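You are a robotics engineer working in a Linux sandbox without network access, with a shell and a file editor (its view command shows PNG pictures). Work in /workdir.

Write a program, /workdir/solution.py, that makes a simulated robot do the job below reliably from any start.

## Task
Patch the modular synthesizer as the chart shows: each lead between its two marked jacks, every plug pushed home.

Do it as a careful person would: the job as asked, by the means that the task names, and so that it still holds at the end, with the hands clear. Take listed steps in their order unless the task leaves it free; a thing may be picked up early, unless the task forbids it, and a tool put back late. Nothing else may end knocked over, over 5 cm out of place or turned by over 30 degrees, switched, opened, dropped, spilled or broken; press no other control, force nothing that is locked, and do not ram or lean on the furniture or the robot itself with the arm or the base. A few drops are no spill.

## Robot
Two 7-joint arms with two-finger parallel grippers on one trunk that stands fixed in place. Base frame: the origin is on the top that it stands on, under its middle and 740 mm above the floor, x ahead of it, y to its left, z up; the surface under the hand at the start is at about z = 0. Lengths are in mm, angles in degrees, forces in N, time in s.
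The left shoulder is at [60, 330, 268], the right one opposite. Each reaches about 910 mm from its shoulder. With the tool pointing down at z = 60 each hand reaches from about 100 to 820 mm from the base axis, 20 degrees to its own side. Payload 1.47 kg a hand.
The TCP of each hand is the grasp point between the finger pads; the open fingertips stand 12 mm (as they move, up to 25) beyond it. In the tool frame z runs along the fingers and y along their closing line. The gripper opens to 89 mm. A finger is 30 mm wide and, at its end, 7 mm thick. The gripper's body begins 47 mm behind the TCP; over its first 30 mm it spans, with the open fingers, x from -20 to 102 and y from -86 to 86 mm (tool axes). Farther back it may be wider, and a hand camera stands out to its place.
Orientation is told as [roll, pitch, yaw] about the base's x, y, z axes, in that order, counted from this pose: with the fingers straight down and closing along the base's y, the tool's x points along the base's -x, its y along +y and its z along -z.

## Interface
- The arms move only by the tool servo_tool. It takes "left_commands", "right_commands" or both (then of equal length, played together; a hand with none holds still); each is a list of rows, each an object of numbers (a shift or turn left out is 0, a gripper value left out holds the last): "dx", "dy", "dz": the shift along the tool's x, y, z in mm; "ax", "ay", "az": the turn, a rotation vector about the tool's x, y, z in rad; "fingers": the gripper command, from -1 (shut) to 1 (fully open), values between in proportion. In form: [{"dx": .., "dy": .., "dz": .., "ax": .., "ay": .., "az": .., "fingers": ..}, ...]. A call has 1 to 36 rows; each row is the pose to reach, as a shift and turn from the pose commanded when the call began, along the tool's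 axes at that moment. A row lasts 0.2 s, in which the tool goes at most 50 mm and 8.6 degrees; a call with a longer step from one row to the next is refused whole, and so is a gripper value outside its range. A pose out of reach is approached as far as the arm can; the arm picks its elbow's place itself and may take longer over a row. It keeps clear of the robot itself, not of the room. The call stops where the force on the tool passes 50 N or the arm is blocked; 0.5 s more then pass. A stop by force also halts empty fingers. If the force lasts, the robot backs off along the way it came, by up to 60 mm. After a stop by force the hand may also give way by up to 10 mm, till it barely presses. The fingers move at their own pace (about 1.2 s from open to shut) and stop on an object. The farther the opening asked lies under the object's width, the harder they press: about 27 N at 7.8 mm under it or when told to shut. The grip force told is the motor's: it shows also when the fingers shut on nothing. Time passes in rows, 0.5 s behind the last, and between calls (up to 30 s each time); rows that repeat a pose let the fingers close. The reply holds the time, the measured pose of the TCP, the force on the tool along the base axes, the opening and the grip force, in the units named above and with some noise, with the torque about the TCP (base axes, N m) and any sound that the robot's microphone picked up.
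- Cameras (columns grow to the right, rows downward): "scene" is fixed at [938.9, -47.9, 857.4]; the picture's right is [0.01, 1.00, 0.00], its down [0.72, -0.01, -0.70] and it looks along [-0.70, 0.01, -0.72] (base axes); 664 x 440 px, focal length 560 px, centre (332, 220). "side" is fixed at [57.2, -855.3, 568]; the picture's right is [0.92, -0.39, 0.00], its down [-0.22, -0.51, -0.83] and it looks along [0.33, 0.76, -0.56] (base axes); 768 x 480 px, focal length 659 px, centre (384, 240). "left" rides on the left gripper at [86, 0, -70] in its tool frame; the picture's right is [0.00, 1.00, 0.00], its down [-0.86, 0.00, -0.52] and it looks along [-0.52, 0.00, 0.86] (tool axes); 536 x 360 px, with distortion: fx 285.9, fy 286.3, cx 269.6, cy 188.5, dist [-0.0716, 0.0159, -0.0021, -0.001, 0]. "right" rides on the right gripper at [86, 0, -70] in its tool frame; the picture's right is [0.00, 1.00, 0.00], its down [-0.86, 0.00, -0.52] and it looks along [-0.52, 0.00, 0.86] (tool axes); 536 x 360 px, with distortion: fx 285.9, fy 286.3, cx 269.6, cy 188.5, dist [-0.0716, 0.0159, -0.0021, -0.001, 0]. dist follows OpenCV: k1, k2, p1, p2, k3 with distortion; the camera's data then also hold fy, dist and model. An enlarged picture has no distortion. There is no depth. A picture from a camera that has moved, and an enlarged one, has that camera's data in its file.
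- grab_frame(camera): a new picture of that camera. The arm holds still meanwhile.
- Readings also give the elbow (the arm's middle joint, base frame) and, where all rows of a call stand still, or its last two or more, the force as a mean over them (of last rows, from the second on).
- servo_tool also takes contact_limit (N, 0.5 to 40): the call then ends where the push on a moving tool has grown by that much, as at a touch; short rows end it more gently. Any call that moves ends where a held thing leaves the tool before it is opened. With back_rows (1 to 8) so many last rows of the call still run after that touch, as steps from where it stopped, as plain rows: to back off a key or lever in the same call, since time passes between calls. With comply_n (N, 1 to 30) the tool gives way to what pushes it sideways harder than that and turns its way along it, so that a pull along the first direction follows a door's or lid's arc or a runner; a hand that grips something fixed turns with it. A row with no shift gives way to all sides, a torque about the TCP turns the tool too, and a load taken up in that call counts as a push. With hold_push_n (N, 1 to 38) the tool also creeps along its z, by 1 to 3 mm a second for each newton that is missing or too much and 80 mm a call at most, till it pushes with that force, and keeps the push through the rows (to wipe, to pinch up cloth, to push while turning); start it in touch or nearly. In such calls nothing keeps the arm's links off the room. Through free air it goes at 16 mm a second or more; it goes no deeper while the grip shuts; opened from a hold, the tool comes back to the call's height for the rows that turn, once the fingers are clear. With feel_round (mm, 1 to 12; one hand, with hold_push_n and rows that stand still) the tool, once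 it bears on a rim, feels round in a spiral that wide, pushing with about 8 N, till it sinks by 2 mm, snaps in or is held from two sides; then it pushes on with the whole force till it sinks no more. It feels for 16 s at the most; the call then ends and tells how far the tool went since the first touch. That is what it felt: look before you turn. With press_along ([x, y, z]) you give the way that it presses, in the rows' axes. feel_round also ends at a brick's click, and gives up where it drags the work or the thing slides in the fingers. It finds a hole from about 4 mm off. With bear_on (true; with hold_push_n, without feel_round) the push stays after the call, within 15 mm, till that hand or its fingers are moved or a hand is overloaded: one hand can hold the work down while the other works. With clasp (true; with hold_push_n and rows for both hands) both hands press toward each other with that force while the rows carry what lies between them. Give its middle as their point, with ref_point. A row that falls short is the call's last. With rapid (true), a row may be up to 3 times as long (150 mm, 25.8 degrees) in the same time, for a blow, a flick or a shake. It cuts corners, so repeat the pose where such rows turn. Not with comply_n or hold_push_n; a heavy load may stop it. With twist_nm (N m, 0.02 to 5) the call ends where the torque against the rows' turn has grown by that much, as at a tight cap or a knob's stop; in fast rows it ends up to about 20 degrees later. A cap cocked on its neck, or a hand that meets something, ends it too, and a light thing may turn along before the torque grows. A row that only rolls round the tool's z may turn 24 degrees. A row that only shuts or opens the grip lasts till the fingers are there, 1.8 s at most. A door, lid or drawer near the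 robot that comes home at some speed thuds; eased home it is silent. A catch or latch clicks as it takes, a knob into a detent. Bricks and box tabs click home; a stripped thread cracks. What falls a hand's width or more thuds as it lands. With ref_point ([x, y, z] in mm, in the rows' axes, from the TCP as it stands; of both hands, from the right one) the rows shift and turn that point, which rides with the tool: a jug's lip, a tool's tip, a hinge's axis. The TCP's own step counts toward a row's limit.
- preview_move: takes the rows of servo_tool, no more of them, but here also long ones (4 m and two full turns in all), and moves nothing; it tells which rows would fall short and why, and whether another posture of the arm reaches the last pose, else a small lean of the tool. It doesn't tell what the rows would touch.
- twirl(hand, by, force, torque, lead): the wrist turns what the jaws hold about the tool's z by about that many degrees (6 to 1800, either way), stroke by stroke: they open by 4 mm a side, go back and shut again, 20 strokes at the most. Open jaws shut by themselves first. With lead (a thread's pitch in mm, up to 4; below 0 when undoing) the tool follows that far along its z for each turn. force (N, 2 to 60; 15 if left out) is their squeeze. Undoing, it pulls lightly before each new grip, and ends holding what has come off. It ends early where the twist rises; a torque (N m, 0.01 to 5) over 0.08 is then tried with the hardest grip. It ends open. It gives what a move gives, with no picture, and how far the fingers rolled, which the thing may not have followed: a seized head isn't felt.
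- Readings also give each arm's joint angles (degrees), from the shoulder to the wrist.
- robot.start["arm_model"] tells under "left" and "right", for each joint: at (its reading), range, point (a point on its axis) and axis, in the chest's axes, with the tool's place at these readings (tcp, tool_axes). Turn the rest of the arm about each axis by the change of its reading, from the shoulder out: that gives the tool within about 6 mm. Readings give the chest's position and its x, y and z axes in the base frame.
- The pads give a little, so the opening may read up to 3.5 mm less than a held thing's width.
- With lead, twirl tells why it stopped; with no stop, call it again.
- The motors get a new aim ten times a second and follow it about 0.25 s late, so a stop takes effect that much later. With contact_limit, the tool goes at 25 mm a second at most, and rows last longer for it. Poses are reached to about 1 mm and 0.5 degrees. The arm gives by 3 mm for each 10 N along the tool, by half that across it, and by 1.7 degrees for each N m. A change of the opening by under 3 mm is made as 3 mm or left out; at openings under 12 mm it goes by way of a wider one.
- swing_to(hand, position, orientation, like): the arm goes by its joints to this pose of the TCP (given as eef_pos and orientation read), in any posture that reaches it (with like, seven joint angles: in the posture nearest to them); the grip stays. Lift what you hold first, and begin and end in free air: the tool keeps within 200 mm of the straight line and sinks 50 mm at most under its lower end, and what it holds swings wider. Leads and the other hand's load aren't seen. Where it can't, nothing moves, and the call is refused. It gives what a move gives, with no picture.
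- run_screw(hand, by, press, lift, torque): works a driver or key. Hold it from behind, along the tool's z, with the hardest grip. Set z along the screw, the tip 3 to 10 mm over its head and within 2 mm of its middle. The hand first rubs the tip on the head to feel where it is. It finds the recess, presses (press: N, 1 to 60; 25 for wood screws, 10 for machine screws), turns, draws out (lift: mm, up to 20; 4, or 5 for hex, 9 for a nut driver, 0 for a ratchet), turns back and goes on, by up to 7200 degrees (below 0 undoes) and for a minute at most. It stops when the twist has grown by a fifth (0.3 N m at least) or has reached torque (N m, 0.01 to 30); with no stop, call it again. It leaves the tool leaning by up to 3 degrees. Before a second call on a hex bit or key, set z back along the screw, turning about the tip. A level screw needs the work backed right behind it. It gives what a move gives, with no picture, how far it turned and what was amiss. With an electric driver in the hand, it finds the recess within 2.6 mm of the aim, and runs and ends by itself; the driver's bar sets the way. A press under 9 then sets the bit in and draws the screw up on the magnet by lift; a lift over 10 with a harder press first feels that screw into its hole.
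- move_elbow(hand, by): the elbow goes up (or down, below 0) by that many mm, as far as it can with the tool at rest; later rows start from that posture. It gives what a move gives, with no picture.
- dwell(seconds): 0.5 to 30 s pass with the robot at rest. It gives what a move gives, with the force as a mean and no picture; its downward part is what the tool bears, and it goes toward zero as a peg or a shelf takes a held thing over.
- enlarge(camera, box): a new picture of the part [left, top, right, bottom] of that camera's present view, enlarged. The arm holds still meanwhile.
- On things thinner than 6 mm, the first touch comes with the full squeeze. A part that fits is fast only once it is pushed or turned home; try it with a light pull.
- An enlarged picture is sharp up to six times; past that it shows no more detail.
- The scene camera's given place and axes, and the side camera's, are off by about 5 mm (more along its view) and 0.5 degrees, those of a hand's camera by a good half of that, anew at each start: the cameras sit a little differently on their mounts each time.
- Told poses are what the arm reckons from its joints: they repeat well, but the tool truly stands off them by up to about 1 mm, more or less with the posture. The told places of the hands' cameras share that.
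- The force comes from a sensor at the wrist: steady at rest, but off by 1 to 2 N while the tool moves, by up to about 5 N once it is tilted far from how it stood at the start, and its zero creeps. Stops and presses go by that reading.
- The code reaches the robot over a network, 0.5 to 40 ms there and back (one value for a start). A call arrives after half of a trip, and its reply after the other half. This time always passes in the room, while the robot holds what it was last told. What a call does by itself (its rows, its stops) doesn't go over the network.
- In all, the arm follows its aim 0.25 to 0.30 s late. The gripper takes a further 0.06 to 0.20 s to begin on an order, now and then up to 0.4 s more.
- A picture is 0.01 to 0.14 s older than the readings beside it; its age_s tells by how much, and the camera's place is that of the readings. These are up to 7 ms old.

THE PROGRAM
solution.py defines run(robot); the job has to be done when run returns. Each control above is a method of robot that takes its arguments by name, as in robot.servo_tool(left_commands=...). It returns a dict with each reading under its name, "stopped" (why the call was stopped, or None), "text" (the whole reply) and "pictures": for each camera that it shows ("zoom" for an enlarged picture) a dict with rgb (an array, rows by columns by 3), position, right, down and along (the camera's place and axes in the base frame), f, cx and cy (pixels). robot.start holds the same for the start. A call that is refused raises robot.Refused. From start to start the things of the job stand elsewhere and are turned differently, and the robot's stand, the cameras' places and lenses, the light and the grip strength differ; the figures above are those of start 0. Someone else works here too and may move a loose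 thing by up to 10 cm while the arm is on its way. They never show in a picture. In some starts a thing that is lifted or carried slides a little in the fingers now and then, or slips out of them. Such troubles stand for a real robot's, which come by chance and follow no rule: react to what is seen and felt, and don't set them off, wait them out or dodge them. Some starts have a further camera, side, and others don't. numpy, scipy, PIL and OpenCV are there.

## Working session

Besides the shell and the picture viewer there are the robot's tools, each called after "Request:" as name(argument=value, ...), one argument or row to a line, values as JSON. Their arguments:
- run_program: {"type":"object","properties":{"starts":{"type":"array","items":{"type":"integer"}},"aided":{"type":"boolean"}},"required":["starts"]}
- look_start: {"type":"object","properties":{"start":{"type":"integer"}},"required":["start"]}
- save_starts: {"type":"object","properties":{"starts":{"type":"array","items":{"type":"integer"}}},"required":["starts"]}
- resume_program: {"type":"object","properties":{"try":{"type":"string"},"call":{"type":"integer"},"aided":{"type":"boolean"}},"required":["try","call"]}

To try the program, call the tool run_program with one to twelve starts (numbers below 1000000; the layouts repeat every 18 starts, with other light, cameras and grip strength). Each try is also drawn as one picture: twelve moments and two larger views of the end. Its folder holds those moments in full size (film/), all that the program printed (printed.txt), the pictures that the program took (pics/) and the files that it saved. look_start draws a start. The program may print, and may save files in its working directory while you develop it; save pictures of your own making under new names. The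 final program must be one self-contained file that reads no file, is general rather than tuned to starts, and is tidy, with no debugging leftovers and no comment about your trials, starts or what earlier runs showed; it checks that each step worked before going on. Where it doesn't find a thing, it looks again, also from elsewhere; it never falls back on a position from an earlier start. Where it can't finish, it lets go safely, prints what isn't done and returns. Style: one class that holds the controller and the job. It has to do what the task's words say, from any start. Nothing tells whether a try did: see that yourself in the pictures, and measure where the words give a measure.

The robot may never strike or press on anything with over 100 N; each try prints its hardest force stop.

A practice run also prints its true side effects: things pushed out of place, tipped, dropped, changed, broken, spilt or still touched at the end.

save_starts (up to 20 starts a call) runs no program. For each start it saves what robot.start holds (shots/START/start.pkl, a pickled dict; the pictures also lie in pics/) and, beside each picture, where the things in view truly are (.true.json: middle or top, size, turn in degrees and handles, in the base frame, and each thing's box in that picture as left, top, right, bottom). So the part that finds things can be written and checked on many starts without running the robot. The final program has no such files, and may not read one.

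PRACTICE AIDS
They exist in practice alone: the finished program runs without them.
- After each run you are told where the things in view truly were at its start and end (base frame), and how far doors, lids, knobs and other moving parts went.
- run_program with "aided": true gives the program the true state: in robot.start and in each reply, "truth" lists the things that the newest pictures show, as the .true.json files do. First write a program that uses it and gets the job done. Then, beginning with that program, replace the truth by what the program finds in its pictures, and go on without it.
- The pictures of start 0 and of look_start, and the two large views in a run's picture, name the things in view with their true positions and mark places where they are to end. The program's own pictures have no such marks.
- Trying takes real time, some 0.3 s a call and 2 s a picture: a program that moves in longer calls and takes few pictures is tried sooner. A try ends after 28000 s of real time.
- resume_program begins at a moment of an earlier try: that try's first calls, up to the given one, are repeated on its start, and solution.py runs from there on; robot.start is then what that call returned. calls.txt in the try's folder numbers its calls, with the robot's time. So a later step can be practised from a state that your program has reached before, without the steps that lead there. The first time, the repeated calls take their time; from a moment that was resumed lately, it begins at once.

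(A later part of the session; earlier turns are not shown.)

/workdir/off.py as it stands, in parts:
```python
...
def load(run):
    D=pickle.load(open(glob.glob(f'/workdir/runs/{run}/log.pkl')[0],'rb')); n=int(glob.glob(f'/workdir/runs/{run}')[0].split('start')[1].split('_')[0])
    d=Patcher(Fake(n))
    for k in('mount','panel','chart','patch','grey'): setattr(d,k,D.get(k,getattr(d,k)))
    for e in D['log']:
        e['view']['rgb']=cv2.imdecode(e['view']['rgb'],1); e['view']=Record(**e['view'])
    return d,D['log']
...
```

Request:
run_program(
  starts=[134,132,138,126,129,131,137,140,141,142,143,133],
)

```text
start 134: the program ran to its end; ended at 1409 s after 991 calls; force stops 0; side effects: none; picture: runs/027_start134/film.png
truly, at the start (base frame, mm): red patch lead middle [416.0, 378.0, 4.0]; red patch plug middle [276.0, 363.0, 8.0], turned -74.0 degrees; red patch plug middle [289.0, 317.0, 8.0], turned -74.0 degrees; blue patch lead middle [476.0, 516.0, 4.0]; blue patch plug middle [340.0, 480.0, 8.0], turned -66.0 degrees; blue patch plug middle [360.0, 436.0, 8.0], turned -66.0 degrees; yellow patch lead middle [307.0, -276.0, 4.0]; yellow patch plug middle [172.0, -234.0, 8.0], turned -97.0 degrees; yellow patch plug middle [166.0, -282.0, 8.0], turned -97.0 degrees; green patch lead middle [466.0, -293.0, 4.0]; green patch plug middle [342.0, -224.0, 8.0], turned -109.0 degrees; green patch plug middle [326.0, -269.0, 8.0], turned -109.0 degrees; modular rate knob middle [412.0, 228.0, 62.0], turned to 135.0 degrees (shut 0.0, open 270.0); modular volume knob middle [412.0, -88.0, 62.0], turned to 135.0 degrees (shut 0.0, open 270.0); modular pitch knob middle [412.0, 164.0, 62.0], turned to 135.0 degrees (shut 0.0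, open 270.0); modular decay knob middle [412.0, -4.0, 62.0], turned to 135.0 degrees (shut 0.0, open 270.0)
truly, at the end (base frame, mm): red patch lead middle [332.0, 116.0, 89.0]; red patch plug middle [338.0, 164.0, 60.0], turned 53.0 degrees; red patch plug middle [293.0, 106.0, 60.0], turned -51.0 degrees; blue patch lead middle [345.0, 132.0, 98.0]; blue patch plug middle [338.0, 80.0, 60.0], turned -51.0 degrees; blue patch plug middle [338.0, 228.0, 60.0], turned -6.0 degrees; yellow patch lead middle [338.0, -9.0, 168.0]; yellow patch plug middle [293.0, -62.0, 60.0], turned -135.0 degrees; yellow patch plug middle [293.0, 54.0, 60.0], turned -73.0 degrees; green patch lead middle [375.0, -44.0, 190.0]; green patch plug middle [338.0, -4.0, 60.0], turned -70.0 degrees; green patch plug middle [338.0, -88.0, 60.0], turned -148.0 degrees; modular rate knob middle [412.0, 228.0, 62.0], turned to 135.0 degrees (shut 0.0, open 270.0); drum hoop middle [560.0, -575.0, 15.0], turned 90.0 degrees; modular pitch knob middle [412.0, 164.0, 62.0], turned to 135.0 degrees (shut 0.0, open 270.0)
truly, parts that move: modular rate knob turns from 0 (shut) to 270 (open) degrees: 135 at the start, 135 to 135 on the way, 135 at the end; modular volume knob turns from 0 (shut) to 270 (open) degrees: 135 at the start, 135 to 135 on the way, 135 at the end; modular pitch knob turns from 0 (shut) to 270 (open) degrees: 135 at the start, 135 to 135 on the way, 135 at the end; modular decay knob turns from 0 (shut) to 270 (open) degrees: 135 at the start, 135 to 135 on the way, 135 at the end; modular tone knob turns from 0 (shut) to 270 (open) degrees: 135 at the start, 135 to 135 on the way, 135 at the end
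8 lay red -43@251; blocked FILTER IN 32@334; blocked FILTER IN 32@373; e2; blocked FILTER IN 32@420; e5; blocked FILTER IN 32@468; lay red 0@482; slip FILTER IN 32@565; slip FILTER IN 32@575; slip FILTER IN 32@584; approach failed y(483 194 116) az200 el60 s0.63@656; wriggle@806; wriggle@817

start 132: the program ran to its end; ended at 1295 s after 883 calls; force stops 0; side effects: none; picture: runs/027_start132/film.png
truly, at the start (base frame, mm): red patch lead middle [282.0, 280.0, 4.0]; red patch plug middle [142.0, 262.0, 8.0], turned -73.0 degrees; red patch plug middle [156.0, 216.0, 8.0], turned -73.0 degrees; blue patch lead middle [455.0, 428.0, 4.0]; blue patch plug middle [324.0, 375.0, 8.0], turned -58.0 degrees; blue patch plug middle [350.0, 334.0, 8.0], turned -58.0 degrees; yellow patch lead middle [445.0, -360.0, 4.0]; yellow patch plug middle [312.0, -408.0, 8.0], turned -60.0 degrees; yellow patch plug middle [336.0, -449.0, 8.0], turned -60.0 degrees; green patch lead middle [195.0, -134.0, 25.0]; green patch plug middle [121.0, -219.0, 8.0], turned -58.0 degrees; green patch plug middle [147.0, -259.0, 8.0], turned -58.0 degrees; modular pitch knob middle [362.0, 64.0, 62.0], turned to 135.0 degrees (shut 0.0, open 270.0); modular rate knob middle [362.0, 128.0, 62.0], turned to 135.0 degrees (shut 0.0, open 270.0); modular tone knob middle [362.0, -20.0, 62.0], turned to 135.0 degrees (shut 0.0, open 270.0); modular volume knob middle [362.0, -188.0, 62.0], turned to 135.0 degrees (shut 0.0, open 270.0)
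truly, at the end (base frame, mm): red patch lead middle [250.0, 53.0, 180.0]; red patch plug middle [288.0, 64.0, 60.0], turned -21.0 degrees; red patch plug middle [243.0, 6.0, 60.0], turned 170.0 degrees; blue patch lead middle [248.0, 42.0, 92.0]; blue patch plug middle [288.0, -20.0, 60.0], turned 69.0 degrees; blue patch plug middle [288.0, 128.0, 60.0], turned -12.0 degrees; yellow patch lead middle [259.0, -133.0, 103.0]; yellow patch plug middle [243.0, -46.0, 60.0], turned 59.0 degrees; yellow patch plug middle [243.0, -162.0, 60.0], turned -149.0 degrees; green patch lead middle [265.0, -154.0, 181.0]; green patch plug middle [288.0, -188.0, 60.0], turned -122.0 degrees; green patch plug middle [288.0, -104.0, 60.0], turned -53.0 degrees; modular volume knob middle [362.0, -188.0, 62.0], turned to 135.0 degrees (shut 0.0, open 270.0)
truly, parts that move: modular pitch knob turns from 0 (shut) to 270 (open) degrees: 135 at the start, 135 to 135 on the way, 135 at the end; modular rate knob turns from 0 (shut) to 270 (open) degrees: 135 at the start, 135 to 135 on the way, 135 at the end; modular tone knob turns from 0 (shut) to 270 (open) degrees: 135 at the start, 135 to 135 on the way, 135 at the end; modular volume knob turns from 0 (shut) to 270 (open) degrees: 135 at the start, 135 to 135 on the way, 135 at the end; modular decay knob turns from 0 (shut) to 270 (open) degrees: 135 at the start, 135 to 135 on the way, 135 at the end
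8 take failed r(235 196 1) az174 el-12 s1.00 beh 107.0 w 14.0@255; take failed r(235 197 2) az174 el-12 s1.00 beh 123.0 w 13.6@300; take failed r(232 191 22) az175 el-6 s0.72 beh 107.0 w 12.0@335; lay red 123.0@378; blocked FILTER IN 32@466; unseen@495; approach failed y(468 95 90) az246 el27 s0.63@541; e3

start 138: the program ran to its end; ended at 1057 s after 738 calls; force stops 0; side effects: none; picture: runs/027_start138/film.png
truly, at the start (base frame, mm): red patch lead middle [360.0, 239.0, 4.0]; red patch plug middle [220.0, 221.0, 8.0], turned -73.0 degrees; red patch plug middle [234.0, 175.0, 8.0], turned -73.0 degrees; blue patch lead middle [486.0, 275.0, 5.0]; blue patch plug middle [367.0, 351.0, 8.0], turned -113.0 degrees; blue patch plug middle [349.0, 306.0, 8.0], turned -113.0 degrees; yellow patch lead middle [391.0, -530.0, 4.0]; yellow patch plug middle [257.0, -485.0, 8.0], turned -99.0 degrees; yellow patch plug middle [250.0, -532.0, 8.0], turned -99.0 degrees; green patch lead middle [426.0, -398.0, 4.0]; green patch plug middle [288.0, -363.0, 8.0], turned -94.0 degrees; green patch plug middle [285.0, -411.0, 8.0], turned -94.0 degrees; modular rate knob middle [412.0, 78.0, 62.0], turned to 135.0 degrees (shut 0.0, open 270.0); modular volume knob middle [412.0, -238.0, 62.0], turned to 135.0 degrees (shut 0.0, open 270.0); modular pitch knob middle [412.0, 14.0, 62.0], turned to 135.0 degrees (shut 0.0, open 270.0); modular decay knob middle [412.0, -154.0, 62.0], turned to 135.0 degrees (shut 0.0, open 270.0)
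truly, at the end (base frame, mm): red patch lead middle [355.0, -45.0, 165.0]; red patch plug middle [338.0, 14.0, 60.0], turned -68.0 degrees; red patch plug middle [293.0, -44.0, 60.0], turned 72.0 degrees; blue patch lead middle [265.0, -6.0, 114.0]; blue patch plug middle [338.0, 78.0, 60.0], turned -7.0 degrees; blue patch plug middle [338.0, -70.0, 60.0], turned -64.0 degrees; yellow patch lead middle [252.0, -182.0, 143.0]; yellow patch plug middle [293.0, -212.0, 60.0], turned -141.0 degrees; yellow patch plug middle [293.0, -96.0, 60.0], turned -2.0 degrees; green patch lead middle [296.0, -167.0, 98.0]; green patch plug middle [338.0, -154.0, 60.0], turned -159.0 degrees; green patch plug middle [338.0, -238.0, 60.0], turned 115.0 degrees; modular volume knob middle [412.0, -238.0, 62.0], turned to 135.0 degrees (shut 0.0, open 270.0)
truly, parts that move: modular rate knob turns from 0 (shut) to 270 (open) degrees: 135 at the start, 135 to 135 on the way, 135 at the end; modular volume knob turns from 0 (shut) to 270 (open) degrees: 135 at the start, 135 to 135 on the way, 135 at the end; modular pitch knob turns from 0 (shut) to 270 (open) degrees: 135 at the start, 135 to 135 on the way, 135 at the end; modular decay knob turns from 0 (shut) to 270 (open) degrees: 135 at the start, 135 to 135 on the way, 135 at the end; modular tone knob turns from 0 (shut) to 270 (open) degrees: 135 at the start, 135 to 135 on the way, 135 at the end
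8 lay red 0@251; wriggle@344; e2; blocked AMP LEVEL 32@413; e3; lay yellow 0@622

start 126: the program ran to its end; ended at 990 s after 702 calls; force stops 0; side effects: none; picture: runs/027_start126/film.png
truly, at the start (base frame, mm): red patch lead middle [240.0, 235.0, 4.0]; red patch plug middle [104.0, 198.0, 8.0], turned -65.0 degrees; red patch plug middle [124.0, 154.0, 8.0], turned -65.0 degrees; blue patch lead middle [389.0, 327.0, 4.0]; blue patch plug middle [266.0, 396.0, 8.0], turned -110.0 degrees; blue patch plug middle [250.0, 351.0, 8.0], turned -110.0 degrees; yellow patch lead middle [447.0, -439.0, 4.0]; yellow patch plug middle [320.0, -377.0, 8.0], turned -106.0 degrees; yellow patch plug middle [307.0, -423.0, 8.0], turned -106.0 degrees; green patch lead middle [305.0, -319.0, 4.0]; green patch plug middle [170.0, -276.0, 8.0], turned -98.0 degrees; green patch plug middle [163.0, -324.0, 8.0], turned -98.0 degrees; modular rate knob middle [362.0, 128.0, 62.0], turned to 135.0 degrees (shut 0.0, open 270.0); modular pitch knob middle [362.0, 64.0, 62.0], turned to 135.0 degrees (shut 0.0, open 270.0); modular volume knob middle [362.0, -188.0, 62.0], turned to 135.0 degrees (shut 0.0, open 270.0); modular decay knob middle [362.0, -104.0, 62.0], turned to 135.0 degrees (shut 0.0, open 270.0)
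truly, at the end (base frame, mm): red patch lead middle [251.0, 59.0, 188.0]; red patch plug middle [288.0, 64.0, 60.0], turned 52.0 degrees; red patch plug middle [243.0, 6.0, 60.0], turned 80.0 degrees; blue patch lead middle [241.0, 53.0, 149.0]; blue patch plug middle [288.0, -20.0, 60.0], turned -2.0 degrees; blue patch plug middle [288.0, 128.0, 60.0], turned -5.0 degrees; yellow patch lead middle [307.0, -113.0, 148.0]; yellow patch plug middle [243.0, -162.0, 60.0], turned -149.0 degrees; yellow patch plug middle [243.0, -46.0, 60.0], turned -34.0 degrees; green patch lead middle [339.0, -121.0, 165.0]; green patch plug middle [288.0, -104.0, 60.0], turned -1.0 degrees; green patch plug middle [288.0, -188.0, 60.0], turned -169.0 degrees; modular volume knob middle [362.0, -188.0, 62.0], turned to 135.0 degrees (shut 0.0, open 270.0)
truly, parts that move: modular rate knob turns from 0 (shut) to 270 (open) degrees: 135 at the start, 135 to 135 on the way, 135 at the end; modular pitch knob turns from 0 (shut) to 270 (open) degrees: 135 at the start, 135 to 135 on the way, 135 at the end; modular volume knob turns from 0 (shut) to 270 (open) degrees: 135 at the start, 135 to 135 on the way, 135 at the end; modular decay knob turns from 0 (shut) to 270 (open) degrees: 135 at the start, 135 to 135 on the way, 135 at the end; modular tone knob turns from 0 (shut) to 270 (open) degrees: 135 at the start, 135 to 135 on the way, 135 at the end
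8 e3; lay green -43@425

start 129: the program ran to its end; ended at 909 s after 645 calls; force stops 0; side effects: none; picture: runs/027_start129/film.png
truly, at the start (base frame, mm): red patch lead middle [468.0, 236.0, 4.0]; red patch plug middle [328.0, 218.0, 8.0], turned -73.0 degrees; red patch plug middle [342.0, 172.0, 8.0], turned -73.0 degrees; blue patch lead middle [382.0, 246.0, 10.0]; blue patch plug middle [264.0, 321.0, 8.0], turned -113.0 degrees; blue patch plug middle [245.0, 276.0, 8.0], turned -113.0 degrees; yellow patch lead middle [409.0, -491.0, 4.0]; yellow patch plug middle [278.0, -439.0, 8.0], turned -101.0 degrees; yellow patch plug middle [268.0, -487.0, 8.0], turned -101.0 degrees; green patch lead middle [335.0, -380.0, 4.0]; green patch plug middle [198.0, -347.0, 8.0], turned -94.0 degrees; green patch plug middle [195.0, -395.0, 8.0], turned -94.0 degrees; modular rate knob middle [412.0, 78.0, 62.0], turned to 135.0 degrees (shut 0.0, open 270.0); modular pitch knob middle [412.0, 14.0, 62.0], turned to 135.0 degrees (shut 0.0, open 270.0); modular tone knob middle [412.0, -70.0, 62.0], turned to 135.0 degrees (shut 0.0, open 270.0); patch chart middle [623.0, -10.0, 133.0], turned -88.0 degrees
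truly, at the end (base frame, mm): red patch lead middle [261.0, 19.0, 147.0]; red patch plug middle [338.0, 14.0, 60.0], turned -89.0 degrees; red patch plug middle [293.0, -44.0, 60.0], turned 69.0 degrees; blue patch lead middle [295.0, 9.0, 96.0]; blue patch plug middle [338.0, 78.0, 60.0], turned -3.0 degrees; blue patch plug middle [338.0, -70.0, 60.0], turned 46.0 degrees; yellow patch lead middle [319.0, -198.0, 140.0]; yellow patch plug middle [293.0, -96.0, 60.0], turned 64.0 degrees; yellow patch plug middle [293.0, -212.0, 60.0], turned -152.0 degrees; green patch lead middle [381.0, -181.0, 98.0]; green patch plug middle [338.0, -154.0, 60.0], turned 154.0 degrees; green patch plug middle [338.0, -238.0, 60.0], turned 38.0 degrees; modular volume knob middle [412.0, -238.0, 62.0], turned to 135.0 degrees (shut 0.0, open 270.0)
truly, parts that move: modular rate knob turns from 0 (shut) to 270 (open) degrees: 135 at the start, 135 to 135 on the way, 135 at the end; modular pitch knob turns from 0 (shut) to 270 (open) degrees: 135 at the start, 135 to 135 on the way, 135 at the end; modular tone knob turns from 0 (shut) to 270 (open) degrees: 135 at the start, 135 to 135 on the way, 135 at the end; modular volume knob turns from 0 (shut) to 270 (open) degrees: 135 at the start, 135 to 135 on the way, 135 at the end; modular decay knob turns from 0 (shut) to 270 (open) degrees: 135 at the start, 135 to 135 on the way, 135 at the end
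8 enter failed FILTER CUTOFF@139

start 131: the program ran to its end; ended at 945 s after 686 calls; force stops 0; side effects: none; picture: runs/027_start131/film.png
truly, at the start (base frame, mm): red patch lead middle [290.0, 257.0, 4.0]; red patch plug middle [192.0, 245.0, 8.0], turned -113.0 degrees; red patch plug middle [173.0, 201.0, 8.0], turned -113.0 degrees; blue patch lead middle [372.0, 374.0, 4.0]; blue patch plug middle [238.0, 418.0, 8.0], turned -98.0 degrees; blue patch plug middle [231.0, 371.0, 8.0], turned -98.0 degrees; yellow patch lead middle [422.0, -291.0, 4.0]; yellow patch plug middle [294.0, -351.0, 8.0], turned -55.0 degrees; yellow patch plug middle [321.0, -390.0, 8.0], turned -55.0 degrees; green patch lead middle [318.0, -335.0, 11.0]; green patch plug middle [200.0, -258.0, 8.0], turned -112.0 degrees; green patch plug middle [182.0, -302.0, 8.0], turned -112.0 degrees; modular volume knob middle [412.0, -138.0, 62.0], turned to 135.0 degrees (shut 0.0, open 270.0); modular pitch knob middle [412.0, 114.0, 62.0], turned to 135.0 degrees (shut 0.0, open 270.0); modular rate knob middle [412.0, 178.0, 62.0], turned to 135.0 degrees (shut 0.0, open 270.0); modular decay knob middle [412.0, -54.0, 62.0], turned to 135.0 degrees (shut 0.0, open 270.0)
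truly, at the end (base frame, mm): red patch lead middle [246.0, 115.0, 123.0]; red patch plug middle [293.0, 56.0, 60.0], turned 1.0 degrees; red patch plug middle [338.0, 114.0, 60.0], turned -69.0 degrees; blue patch lead middle [303.0, 95.0, 91.0]; blue patch plug middle [338.0, 178.0, 60.0], turned 104.0 degrees; blue patch plug middle [338.0, 30.0, 60.0], turned -146.0 degrees; yellow patch lead middle [279.0, -56.0, 196.0]; yellow patch plug middle [293.0, -112.0, 60.0], turned -151.0 degrees; yellow patch plug middle [293.0, 4.0, 60.0], turned 58.0 degrees; green patch lead middle [341.0, -133.0, 177.0]; green patch plug middle [338.0, -138.0, 60.0], turned -158.0 degrees; green patch plug middle [338.0, -54.0, 60.0], turned -54.0 degrees; modular rate knob middle [412.0, 178.0, 62.0], turned to 135.0 degrees (shut 0.0, open 270.0)
truly, parts that move: modular volume knob turns from 0 (shut) to 270 (open) degrees: 135 at the start, 135 to 135 on the way, 135 at the end; modular pitch knob turns from 0 (shut) to 270 (open) degrees: 135 at the start, 135 to 135 on the way, 135 at the end; modular rate knob turns from 0 (shut) to 270 (open) degrees: 135 at the start, 135 to 135 on the way, 135 at the end; modular decay knob turns from 0 (shut) to 270 (open) degrees: 135 at the start, 135 to 135 on the way, 135 at the end; modular tone knob turns from 0 (shut) to 270 (open) degrees: 135 at the start, 135 to 135 on the way, 135 at the end
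8 e3; e5

start 137: the program ran to its end; ended at 1022 s after 707 calls; force stops 0; side effects: none; picture: runs/027_start137/film.png
truly, at the start (base frame, mm): red patch lead middle [245.0, 133.0, 28.0]; red patch plug middle [187.0, 249.0, 8.0], turned -117.0 degrees; red patch plug middle [171.0, 205.0, 8.0], turned -110.0 degrees; blue patch lead middle [356.0, 342.0, 4.0]; blue patch plug middle [231.0, 407.0, 8.0], turned -108.0 degrees; blue patch plug middle [217.0, 362.0, 8.0], turned -108.0 degrees; yellow patch lead middle [397.0, -329.0, 4.0]; yellow patch plug middle [256.0, -332.0, 8.0], turned -79.0 degrees; yellow patch plug middle [265.0, -379.0, 8.0], turned -79.0 degrees; green patch lead middle [240.0, -152.0, 4.0]; green patch plug middle [154.0, -98.0, 8.0], turned -57.0 degrees; green patch plug middle [180.0, -138.0, 8.0], turned -57.0 degrees; modular rate knob middle [412.0, 228.0, 62.0], turned to 135.0 degrees (shut 0.0, open 270.0); modular pitch knob middle [412.0, 164.0, 62.0], turned to 135.0 degrees (shut 0.0, open 270.0); modular volume knob middle [412.0, -88.0, 62.0], turned to 135.0 degrees (shut 0.0, open 270.0); modular tone knob middle [412.0, 80.0, 62.0], turned to 135.0 degrees (shut 0.0, open 270.0)
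truly, at the end (base frame, mm): red patch lead middle [354.0, 106.0, 143.0]; red patch plug middle [293.0, 106.0, 60.0], turned -141.0 degrees; red patch plug middle [338.0, 164.0, 60.0], turned -35.0 degrees; blue patch lead middle [373.0, 155.0, 104.0]; blue patch plug middle [338.0, 228.0, 60.0], turned 140.0 degrees; blue patch plug middle [338.0, 80.0, 60.0], turned 32.0 degrees; yellow patch lead middle [351.0, -29.0, 118.0]; yellow patch plug middle [293.0, 54.0, 60.0], turned 154.0 degrees; yellow patch plug middle [293.0, -62.0, 60.0], turned -92.0 degrees; green patch lead middle [280.0, -32.0, 97.0]; green patch plug middle [338.0, -88.0, 60.0], turned -124.0 degrees; green patch plug middle [338.0, -4.0, 60.0], turned -136.0 degrees; modular rate knob middle [412.0, 228.0, 62.0], turned to 135.0 degrees (shut 0.0, open 270.0); drum hoop middle [560.0, -575.0, 15.0], turned 90.0 degrees; modular pitch knob middle [412.0, 164.0, 62.0], turned to 135.0 degrees (shut 0.0, open 270.0)
truly, parts that move: modular rate knob turns from 0 (shut) to 270 (open) degrees: 135 at the start, 135 to 135 on the way, 135 at the end; modular pitch knob turns from 0 (shut) to 270 (open) degrees: 135 at the start, 135 to 135 on the way, 135 at the end; modular volume knob turns from 0 (shut) to 270 (open) degrees: 135 at the start, 135 to 135 on the way, 135 at the end; modular tone knob turns from 0 (shut) to 270 (open) degrees: 135 at the start, 135 to 135 on the way, 135 at the end; modular decay knob turns from 0 (shut) to 270 (open) degrees: 135 at the start, 135 to 135 on the way, 135 at the end
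8 approach failed y(470 185 125) az202 el63 s0.64@321; approach failed y(469 184 120) az198 el61 s0.68@347; approach failed y(468 197 117) az174 el60 s0.64@374; approach failed y(468 190 114) az192 el59 s0.64@400

start 140: the program ran to its end; ended at 1150 s after 798 calls; force stops 0; side effects: none; picture: runs/027_start140/film.png
truly, at the start (base frame, mm): red patch lead middle [224.0, 217.0, 4.0]; red patch plug middle [82.0, 213.0, 8.0], turned -79.0 degrees; red patch plug middle [92.0, 166.0, 8.0], turned -79.0 degrees; blue patch lead middle [354.0, 289.0, 4.0]; blue patch plug middle [213.0, 282.0, 8.0], turned -77.0 degrees; blue patch plug middle [224.0, 235.0, 8.0], turned -76.0 degrees; yellow patch lead middle [287.0, -433.0, 4.0]; yellow patch plug middle [148.0, -422.0, 8.0], turned -85.0 degrees; yellow patch plug middle [148.0, -461.0, 8.0], turned -88.0 degrees; green patch lead middle [354.0, -337.0, 4.0]; green patch plug middle [211.0, -303.0, 8.0], turned -97.0 degrees; green patch plug middle [221.0, -342.0, 8.0], turned -101.0 degrees; modular volume knob middle [362.0, -188.0, 62.0], turned to 135.0 degrees (shut 0.0, open 270.0); modular decay knob middle [362.0, -104.0, 62.0], turned to 135.0 degrees (shut 0.0, open 270.0); patch chart middle [534.0, -55.0, 133.0], turned -91.0 degrees; modular pitch knob middle [362.0, 64.0, 62.0], turned to 135.0 degrees (shut 0.0, open 270.0)
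truly, at the end (base frame, mm): red patch lead middle [233.0, 72.0, 170.0]; red patch plug middle [288.0, 64.0, 60.0], turned 114.0 degrees; red patch plug middle [243.0, 6.0, 60.0], turned 20.0 degrees; blue patch lead middle [259.0, 51.0, 98.0]; blue patch plug middle [288.0, 128.0, 60.0], turned -59.0 degrees; blue patch plug middle [288.0, -20.0, 60.0], turned 141.0 degrees; yellow patch lead middle [199.0, -121.0, 163.0]; yellow patch plug middle [243.0, -46.0, 60.0], turned 75.0 degrees; yellow patch plug middle [243.0, -162.0, 60.0], turned -165.0 degrees; green patch lead middle [325.0, -147.0, 189.0]; green patch plug middle [288.0, -104.0, 60.0], turned -26.0 degrees; green patch plug middle [288.0, -188.0, 60.0], turned -160.0 degrees; modular volume knob middle [362.0, -188.0, 62.0], turned to 135.0 degrees (shut 0.0, open 270.0)
truly, parts that move: modular volume knob turns from 0 (shut) to 270 (open) degrees: 135 at the start, 135 to 135 on the way, 135 at the end; modular decay knob turns from 0 (shut) to 270 (open) degrees: 135 at the start, 135 to 135 on the way, 135 at the end; modular pitch knob turns from 0 (shut) to 270 (open) degrees: 135 at the start, 135 to 135 on the way, 135 at the end; modular tone knob turns from 0 (shut) to 270 (open) degrees: 135 at the start, 135 to 135 on the way, 135 at the end; modular rate knob turns from 0 (shut) to 270 (open) degrees: 135 at the start, 135 to 135 on the way, 135 at the end
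8 e2; blocked OSC RAMP 32@217; take failed g(178 -296 5) az194 el-5 s1.00 beh -43 w 0.0@451; lay yellow -33@555; lay green -43@668

start 141: the program ran to its end; ended at 1074 s after 758 calls; force stops 0; side effects: none; picture: runs/027_start141/film.png
truly, at the start (base frame, mm): red patch lead middle [349.0, 267.0, 5.0]; red patch plug middle [212.0, 298.0, 8.0], turned -95.0 degrees; red patch plug middle [207.0, 250.0, 8.0], turned -95.0 degrees; blue patch lead middle [405.0, 319.0, 4.0]; blue patch plug middle [284.0, 391.0, 8.0], turned -111.0 degrees; blue patch plug middle [267.0, 347.0, 8.0], turned -111.0 degrees; yellow patch lead middle [273.0, -461.0, 4.0]; yellow patch plug middle [174.0, -360.0, 8.0], turned -126.0 degrees; yellow patch plug middle [146.0, -399.0, 8.0], turned -126.0 degrees; green patch lead middle [328.0, -233.0, 4.0]; green patch plug middle [184.0, -222.0, 8.0], turned -74.0 degrees; green patch plug middle [197.0, -268.0, 8.0], turned -74.0 degrees; modular rate knob middle [412.0, 178.0, 62.0], turned to 135.0 degrees (shut 0.0, open 270.0); modular volume knob middle [412.0, -138.0, 62.0], turned to 135.0 degrees (shut 0.0, open 270.0); modular pitch knob middle [412.0, 114.0, 62.0], turned to 135.0 degrees (shut 0.0, open 270.0); modular decay knob middle [412.0, -54.0, 62.0], turned to 135.0 degrees (shut 0.0, open 270.0)
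truly, at the end (base frame, mm): red patch lead middle [267.0, 97.0, 93.0]; red patch plug middle [338.0, 114.0, 60.0], turned -55.0 degrees; red patch plug middle [293.0, 56.0, 60.0], turned 69.0 degrees; blue patch lead middle [308.0, 97.0, 106.0]; blue patch plug middle [338.0, 178.0, 60.0], turned -64.0 degrees; blue patch plug middle [338.0, 30.0, 60.0], turned 132.0 degrees; yellow patch lead middle [307.0, -50.0, 109.0]; yellow patch plug middle [293.0, 4.0, 60.0], turned 158.0 degrees; yellow patch plug middle [293.0, -112.0, 60.0], turned -138.0 degrees; green patch lead middle [379.0, -93.0, 177.0]; green patch plug middle [338.0, -138.0, 60.0], turned -121.0 degrees; green patch plug middle [338.0, -54.0, 60.0], turned -69.0 degrees; modular rate knob middle [412.0, 178.0, 62.0], turned to 135.0 degrees (shut 0.0, open 270.0)
truly, parts that move: modular rate knob turns from 0 (shut) to 270 (open) degrees: 135 at the start, 135 to 135 on the way, 135 at the end; modular volume knob turns from 0 (shut) to 270 (open) degrees: 135 at the start, 135 to 135 on the way, 135 at the end; modular pitch knob turns from 0 (shut) to 270 (open) degrees: 135 at the start, 135 to 135 on the way, 135 at the end; modular decay knob turns from 0 (shut) to 270 (open) degrees: 135 at the start, 135 to 135 on the way, 135 at the end; modular tone knob turns from 0 (shut) to 270 (open) degrees: 135 at the start, 135 to 135 on the way, 135 at the end
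8 lay blue 43.0@189; lay red -43@322; blocked FILTER IN 32@398

start 142: the program ran to its end; ended at 1929 s after 1328 calls; force stops 0; side effects: none; picture: runs/027_start142/film.png
truly, at the start (base frame, mm): red patch lead middle [385.0, 401.0, 4.0]; red patch plug middle [245.0, 421.0, 8.0], turned -88.0 degrees; red patch plug middle [246.0, 373.0, 8.0], turned -88.0 degrees; blue patch lead middle [415.0, 523.0, 4.0]; blue patch plug middle [278.0, 559.0, 8.0], turned -95.0 degrees; blue patch plug middle [274.0, 511.0, 8.0], turned -95.0 degrees; yellow patch lead middle [394.0, -361.0, 4.0]; yellow patch plug middle [275.0, -285.0, 8.0], turned -112.0 degrees; yellow patch plug middle [257.0, -330.0, 8.0], turned -112.0 degrees; green patch lead middle [395.0, -143.0, 4.0]; green patch plug middle [253.0, -148.0, 8.0], turned -74.0 degrees; green patch plug middle [266.0, -194.0, 8.0], turned -74.0 degrees; modular volume knob middle [412.0, -38.0, 62.0], turned to 135.0 degrees (shut 0.0, open 270.0); modular decay knob middle [412.0, 46.0, 62.0], turned to 135.0 degrees (shut 0.0, open 270.0); patch chart middle [623.0, 178.0, 133.0], turned -87.0 degrees; modular tone knob middle [412.0, 130.0, 62.0], turned to 135.0 degrees (shut 0.0, open 270.0)
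truly, at the end (base frame, mm): red patch lead middle [324.0, 199.0, 92.0]; red patch plug middle [338.0, 214.0, 60.0], turned 8.0 degrees; red patch plug middle [293.0, 156.0, 60.0], turned 149.0 degrees; blue patch lead middle [314.0, 188.0, 130.0]; blue patch plug middle [338.0, 130.0, 60.0], turned -49.0 degrees; blue patch plug middle [338.0, 278.0, 60.0], turned 78.0 degrees; yellow patch lead middle [359.0, 37.0, 136.0]; yellow patch plug middle [293.0, -12.0, 60.0], turned -135.0 degrees; yellow patch plug middle [293.0, 104.0, 60.0], turned -60.0 degrees; green patch lead middle [402.0, 13.0, 129.0]; green patch plug middle [338.0, 46.0, 60.0], turned 162.0 degrees; green patch plug middle [338.0, -38.0, 60.0], turned -138.0 degrees; modular rate knob middle [412.0, 278.0, 62.0], turned to 135.0 degrees (shut 0.0, open 270.0); modular pitch knob middle [412.0, 214.0, 62.0], turned to 135.0 degrees (shut 0.0, open 270.0); drum hoop middle [560.0, -525.0, 15.0], turned 90.0 degrees
truly, parts that move: modular volume knob turns from 0 (shut) to 270 (open) degrees: 135 at the start, 135 to 135 on the way, 135 at the end; modular decay knob turns from 0 (shut) to 270 (open) degrees: 135 at the start, 135 to 135 on the way, 135 at the end; modular tone knob turns from 0 (shut) to 270 (open) degrees: 135 at the start, 135 to 135 on the way, 135 at the end; modular pitch knob turns from 0 (shut) to 270 (open) degrees: 135 at the start, 135 to 135 on the way, 135 at the end; modular rate knob turns from 0 (shut) to 270 (open) degrees: 135 at the start, 135 to 135 on the way, 135 at the end
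Not done: no plug is home in OSC RAMP
7 lay green -43@390; unseated {'OSC RAMP'}@639; take failed r(338 215 52) az180 el-90 s1.00 beh 0 w 4.3@701

start 143: the program ran to its end; ended at 968 s after 686 calls; force stops 0; side effects: none; picture: runs/027_start143/film.png
truly, at the start (base frame, mm): red patch lead middle [370.0, 266.0, 4.0]; red patch plug middle [238.0, 311.0, 8.0], turned -102.0 degrees; red patch plug middle [228.0, 264.0, 8.0], turned -102.0 degrees; blue patch lead middle [481.0, 388.0, 4.0]; blue patch plug middle [340.0, 388.0, 8.0], turned -80.0 degrees; blue patch plug middle [348.0, 341.0, 8.0], turned -80.0 degrees; yellow patch lead middle [368.0, -320.0, 4.0]; yellow patch plug middle [232.0, -359.0, 8.0], turned -64.0 degrees; yellow patch plug middle [254.0, -403.0, 8.0], turned -64.0 degrees; green patch lead middle [254.0, -227.0, 4.0]; green patch plug middle [181.0, -135.0, 8.0], turned -82.0 degrees; green patch plug middle [187.0, -182.0, 8.0], turned -82.0 degrees; modular volume knob middle [412.0, -138.0, 62.0], turned to 135.0 degrees (shut 0.0, open 270.0); modular decay knob middle [412.0, -54.0, 62.0], turned to 135.0 degrees (shut 0.0, open 270.0); modular rate knob middle [412.0, 178.0, 62.0], turned to 135.0 degrees (shut 0.0, open 270.0); modular pitch knob middle [412.0, 114.0, 62.0], turned to 135.0 degrees (shut 0.0, open 270.0)
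truly, at the end (base frame, mm): red patch lead middle [336.0, 125.0, 103.0]; red patch plug middle [338.0, 114.0, 60.0], turned 103.0 degrees; red patch plug middle [293.0, 56.0, 60.0], turned 126.0 degrees; blue patch lead middle [336.0, 100.0, 195.0]; blue patch plug middle [338.0, 178.0, 60.0], turned -7.0 degrees; blue patch plug middle [338.0, 30.0, 60.0], turned -132.0 degrees; yellow patch lead middle [298.0, -79.0, 99.0]; yellow patch plug middle [293.0, 4.0, 60.0], turned 56.0 degrees; yellow patch plug middle [293.0, -112.0, 60.0], turned 63.0 degrees; green patch lead middle [281.0, -109.0, 78.0]; green patch plug middle [338.0, -138.0, 60.0], turned -125.0 degrees; green patch plug middle [338.0, -54.0, 60.0], turned -118.0 degrees; modular rate knob middle [412.0, 178.0, 62.0], turned to 135.0 degrees (shut 0.0, open 270.0)
truly, parts that move: modular volume knob turns from 0 (shut) to 270 (open) degrees: 135 at the start, 135 to 135 on the way, 135 at the end; modular decay knob turns from 0 (shut) to 270 (open) degrees: 135 at the start, 135 to 135 on the way, 135 at the end; modular rate knob turns from 0 (shut) to 270 (open) degrees: 135 at the start, 135 to 135 on the way, 135 at the end; modular pitch knob turns from 0 (shut) to 270 (open) degrees: 135 at the start, 135 to 135 on the way, 135 at the end; modular tone knob turns from 0 (shut) to 270 (open) degrees: 135 at the start, 135 to 135 on the way, 135 at the end
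8 lay red -43@274; unseen@560

start 133: the program ran to its end; ended at 1282 s after 881 calls; force stops 0; side effects: none; picture: runs/027_start133/film.png
truly, at the start (base frame, mm): red patch lead middle [353.0, 279.0, 4.0]; red patch plug middle [213.0, 257.0, 8.0], turned -71.0 degrees; red patch plug middle [229.0, 212.0, 8.0], turned -71.0 degrees; blue patch lead middle [413.0, 410.0, 4.0]; blue patch plug middle [283.0, 354.0, 8.0], turned -57.0 degrees; blue patch plug middle [310.0, 314.0, 8.0], turned -57.0 degrees; yellow patch lead middle [314.0, -332.0, 7.0]; yellow patch plug middle [173.0, -331.0, 8.0], turned -76.0 degrees; yellow patch plug middle [185.0, -378.0, 8.0], turned -76.0 degrees; green patch lead middle [446.0, -367.0, 4.0]; green patch plug middle [317.0, -308.0, 8.0], turned -105.0 degrees; green patch plug middle [305.0, -354.0, 8.0], turned -105.0 degrees; modular rate knob middle [412.0, 128.0, 62.0], turned to 135.0 degrees (shut 0.0, open 270.0); modular pitch knob middle [412.0, 64.0, 62.0], turned to 135.0 degrees (shut 0.0, open 270.0); modular tone knob middle [412.0, -20.0, 62.0], turned to 135.0 degrees (shut 0.0, open 270.0); modular volume knob middle [412.0, -188.0, 62.0], turned to 135.0 degrees (shut 0.0, open 270.0)
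truly, at the end (base frame, mm): red patch lead middle [281.0, 92.0, 131.0]; red patch plug middle [338.0, 64.0, 60.0], turned 114.0 degrees; red patch plug middle [293.0, 6.0, 60.0], turned 38.0 degrees; blue patch lead middle [358.0, 40.0, 177.0]; blue patch plug middle [338.0, -20.0, 60.0], turned 59.0 degrees; blue patch plug middle [338.0, 128.0, 60.0], turned -24.0 degrees; yellow patch lead middle [245.0, -107.0, 159.0]; yellow patch plug middle [293.0, -46.0, 60.0], turned 148.0 degrees; yellow patch plug middle [293.0, -162.0, 60.0], turned 140.0 degrees; green patch lead middle [357.0, -146.0, 196.0]; green patch plug middle [338.0, -104.0, 60.0], turned -33.0 degrees; green patch plug middle [338.0, -188.0, 60.0], turned 164.0 degrees; modular volume knob middle [412.0, -188.0, 62.0], turned to 135.0 degrees (shut 0.0, open 270.0)
truly, parts that move: modular rate knob turns from 0 (shut) to 270 (open) degrees: 135 at the start, 135 to 135 on the way, 135 at the end; modular pitch knob turns from 0 (shut) to 270 (open) degrees: 135 at the start, 135 to 135 on the way, 135 at the end; modular tone knob turns from 0 (shut) to 270 (open) degrees: 135 at the start, 135 to 135 on the way, 135 at the end; modular volume knob turns from 0 (shut) to 270 (open) degrees: 135 at the start, 135 to 135 on the way, 135 at the end; modular decay knob turns from 0 (shut) to 270 (open) degrees: 135 at the start, 135 to 135 on the way, 135 at the end
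8 blocked AMP IN 32@377; blocked AMP IN 32@409; lay yellow 43.0@483; lay yellow -33@528; lay yellow 0@567; wriggle@714; wriggle@725; wriggle@735; lay green -43@767
```

```bash
cd /workdir; f=runs/027_start142/trace.txt; grep "SEAT\|CHECK" $f | sed -n '1,14p' | cut -c1-200;  awk -F'[c ]' '{n=$2+0} n>=640&&n<=760' $f | grep -v "SLIDE\|measure\|BOTTOM\|CHECK" | cut -c1-170; python3 - <<'E'
import pickle
L=pickle.load(open('/workdir/runs/027_start142/log.pkl','rb'))['log']
print([(i,e['n']) for i,e in enumerate(L) if e['tag'] in('check','takefail') and e['n']<720])
E
```

```text
[c91 118s p24] SEAT True ['OSC RAMP nan']
[c151 203s p36] SEAT True ['FILTER IN 0.1']
[c211 280s p48] SEAT True ['LFO SINE 0.3']
[c284 379s p61] SEAT True ['FILTER CUTOFF 0.1']
[c360 475s p79] SEAT True ['AMP LEVEL 0.1']
[c473 642s p97] SEAT True ['ENV OUT -0.1']
[c541 732s p108] SEAT True ['AMP IN -0.1']
[c607 827s p120] SEAT True ['FILTER OUT -0.1']
[c639 874s p130] CHECK left ['OSC RAMP nan', 'FILTER IN nan', 'LFO SINE nan', 'FILTER CUTOFF 0.7', 'OSC RAMP 28.9', 'FILTER IN 0.7', 'LFO SINE -0.5']
[c660 912s p136] CHECK right ['AMP LEVEL -0.1', 'ENV OUT -0.1', 'AMP IN -0.3', 'FILTER OUT nan', 'FILTER OUT -0.5']
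[c767 1065s p170] CHECK left ['FILTER IN nan', 'LFO SINE 0.9', 'FILTER CUTOFF nan', 'FILTER IN 0.5', 'FILTER CUTOFF 0.3']
[c789 1104s p176] CHECK right ['AMP LEVEL -0.1', 'ENV OUT -0.1', 'AMP IN -0.3', 'FILTER OUT nan', 'FILTER OUT -0.5']
[c858 1204s p202] CHECK left ['FILTER IN nan', 'LFO SINE nan', 'FILTER CUTOFF nan', 'FILTER IN 0.7', 'LFO SINE -0.7', 'FILTER CUTOFF 0.3']
[c880 1243s p208] CHECK right ['AMP LEVEL 0.1', 'ENV OUT -0.1', 'AMP IN -0.1', 'FILTER OUT nan', 'FILTER OUT -0.3']
[c688 946s p145] SURVEY left r(338 215 52) az180 el-90 s1.00
[c689 946s p145] PLAN r(338 215 52) az180 el-90 s1.00 -> OSC RAMP slant 36 behind 0 side [0.9 0.5 0. ] J(5 12 -5 121 19 79 21) cost -36.9 nos 0 1s
[c701 972s p146] !! take failed r(338 215 52) az180 el-90 s1.00 beh 0 w 4.3
[c727 1008s p155] SURVEY left 
[c727 1008s p155] PLAN None nos 0 0s
[c750 1038s p164] SURVEY right 
[c750 1038s p164] PLAN None nos 0 0s
[(120, 620), (121, 621), (122, 622), (123, 623), (124, 627), (125, 628), (126, 629), (127, 634), (128, 635), (129, 639), (130, 647), (131, 648), (132, 649), (133, 650), (134, 652), (135, 660), (145, 698)]
```

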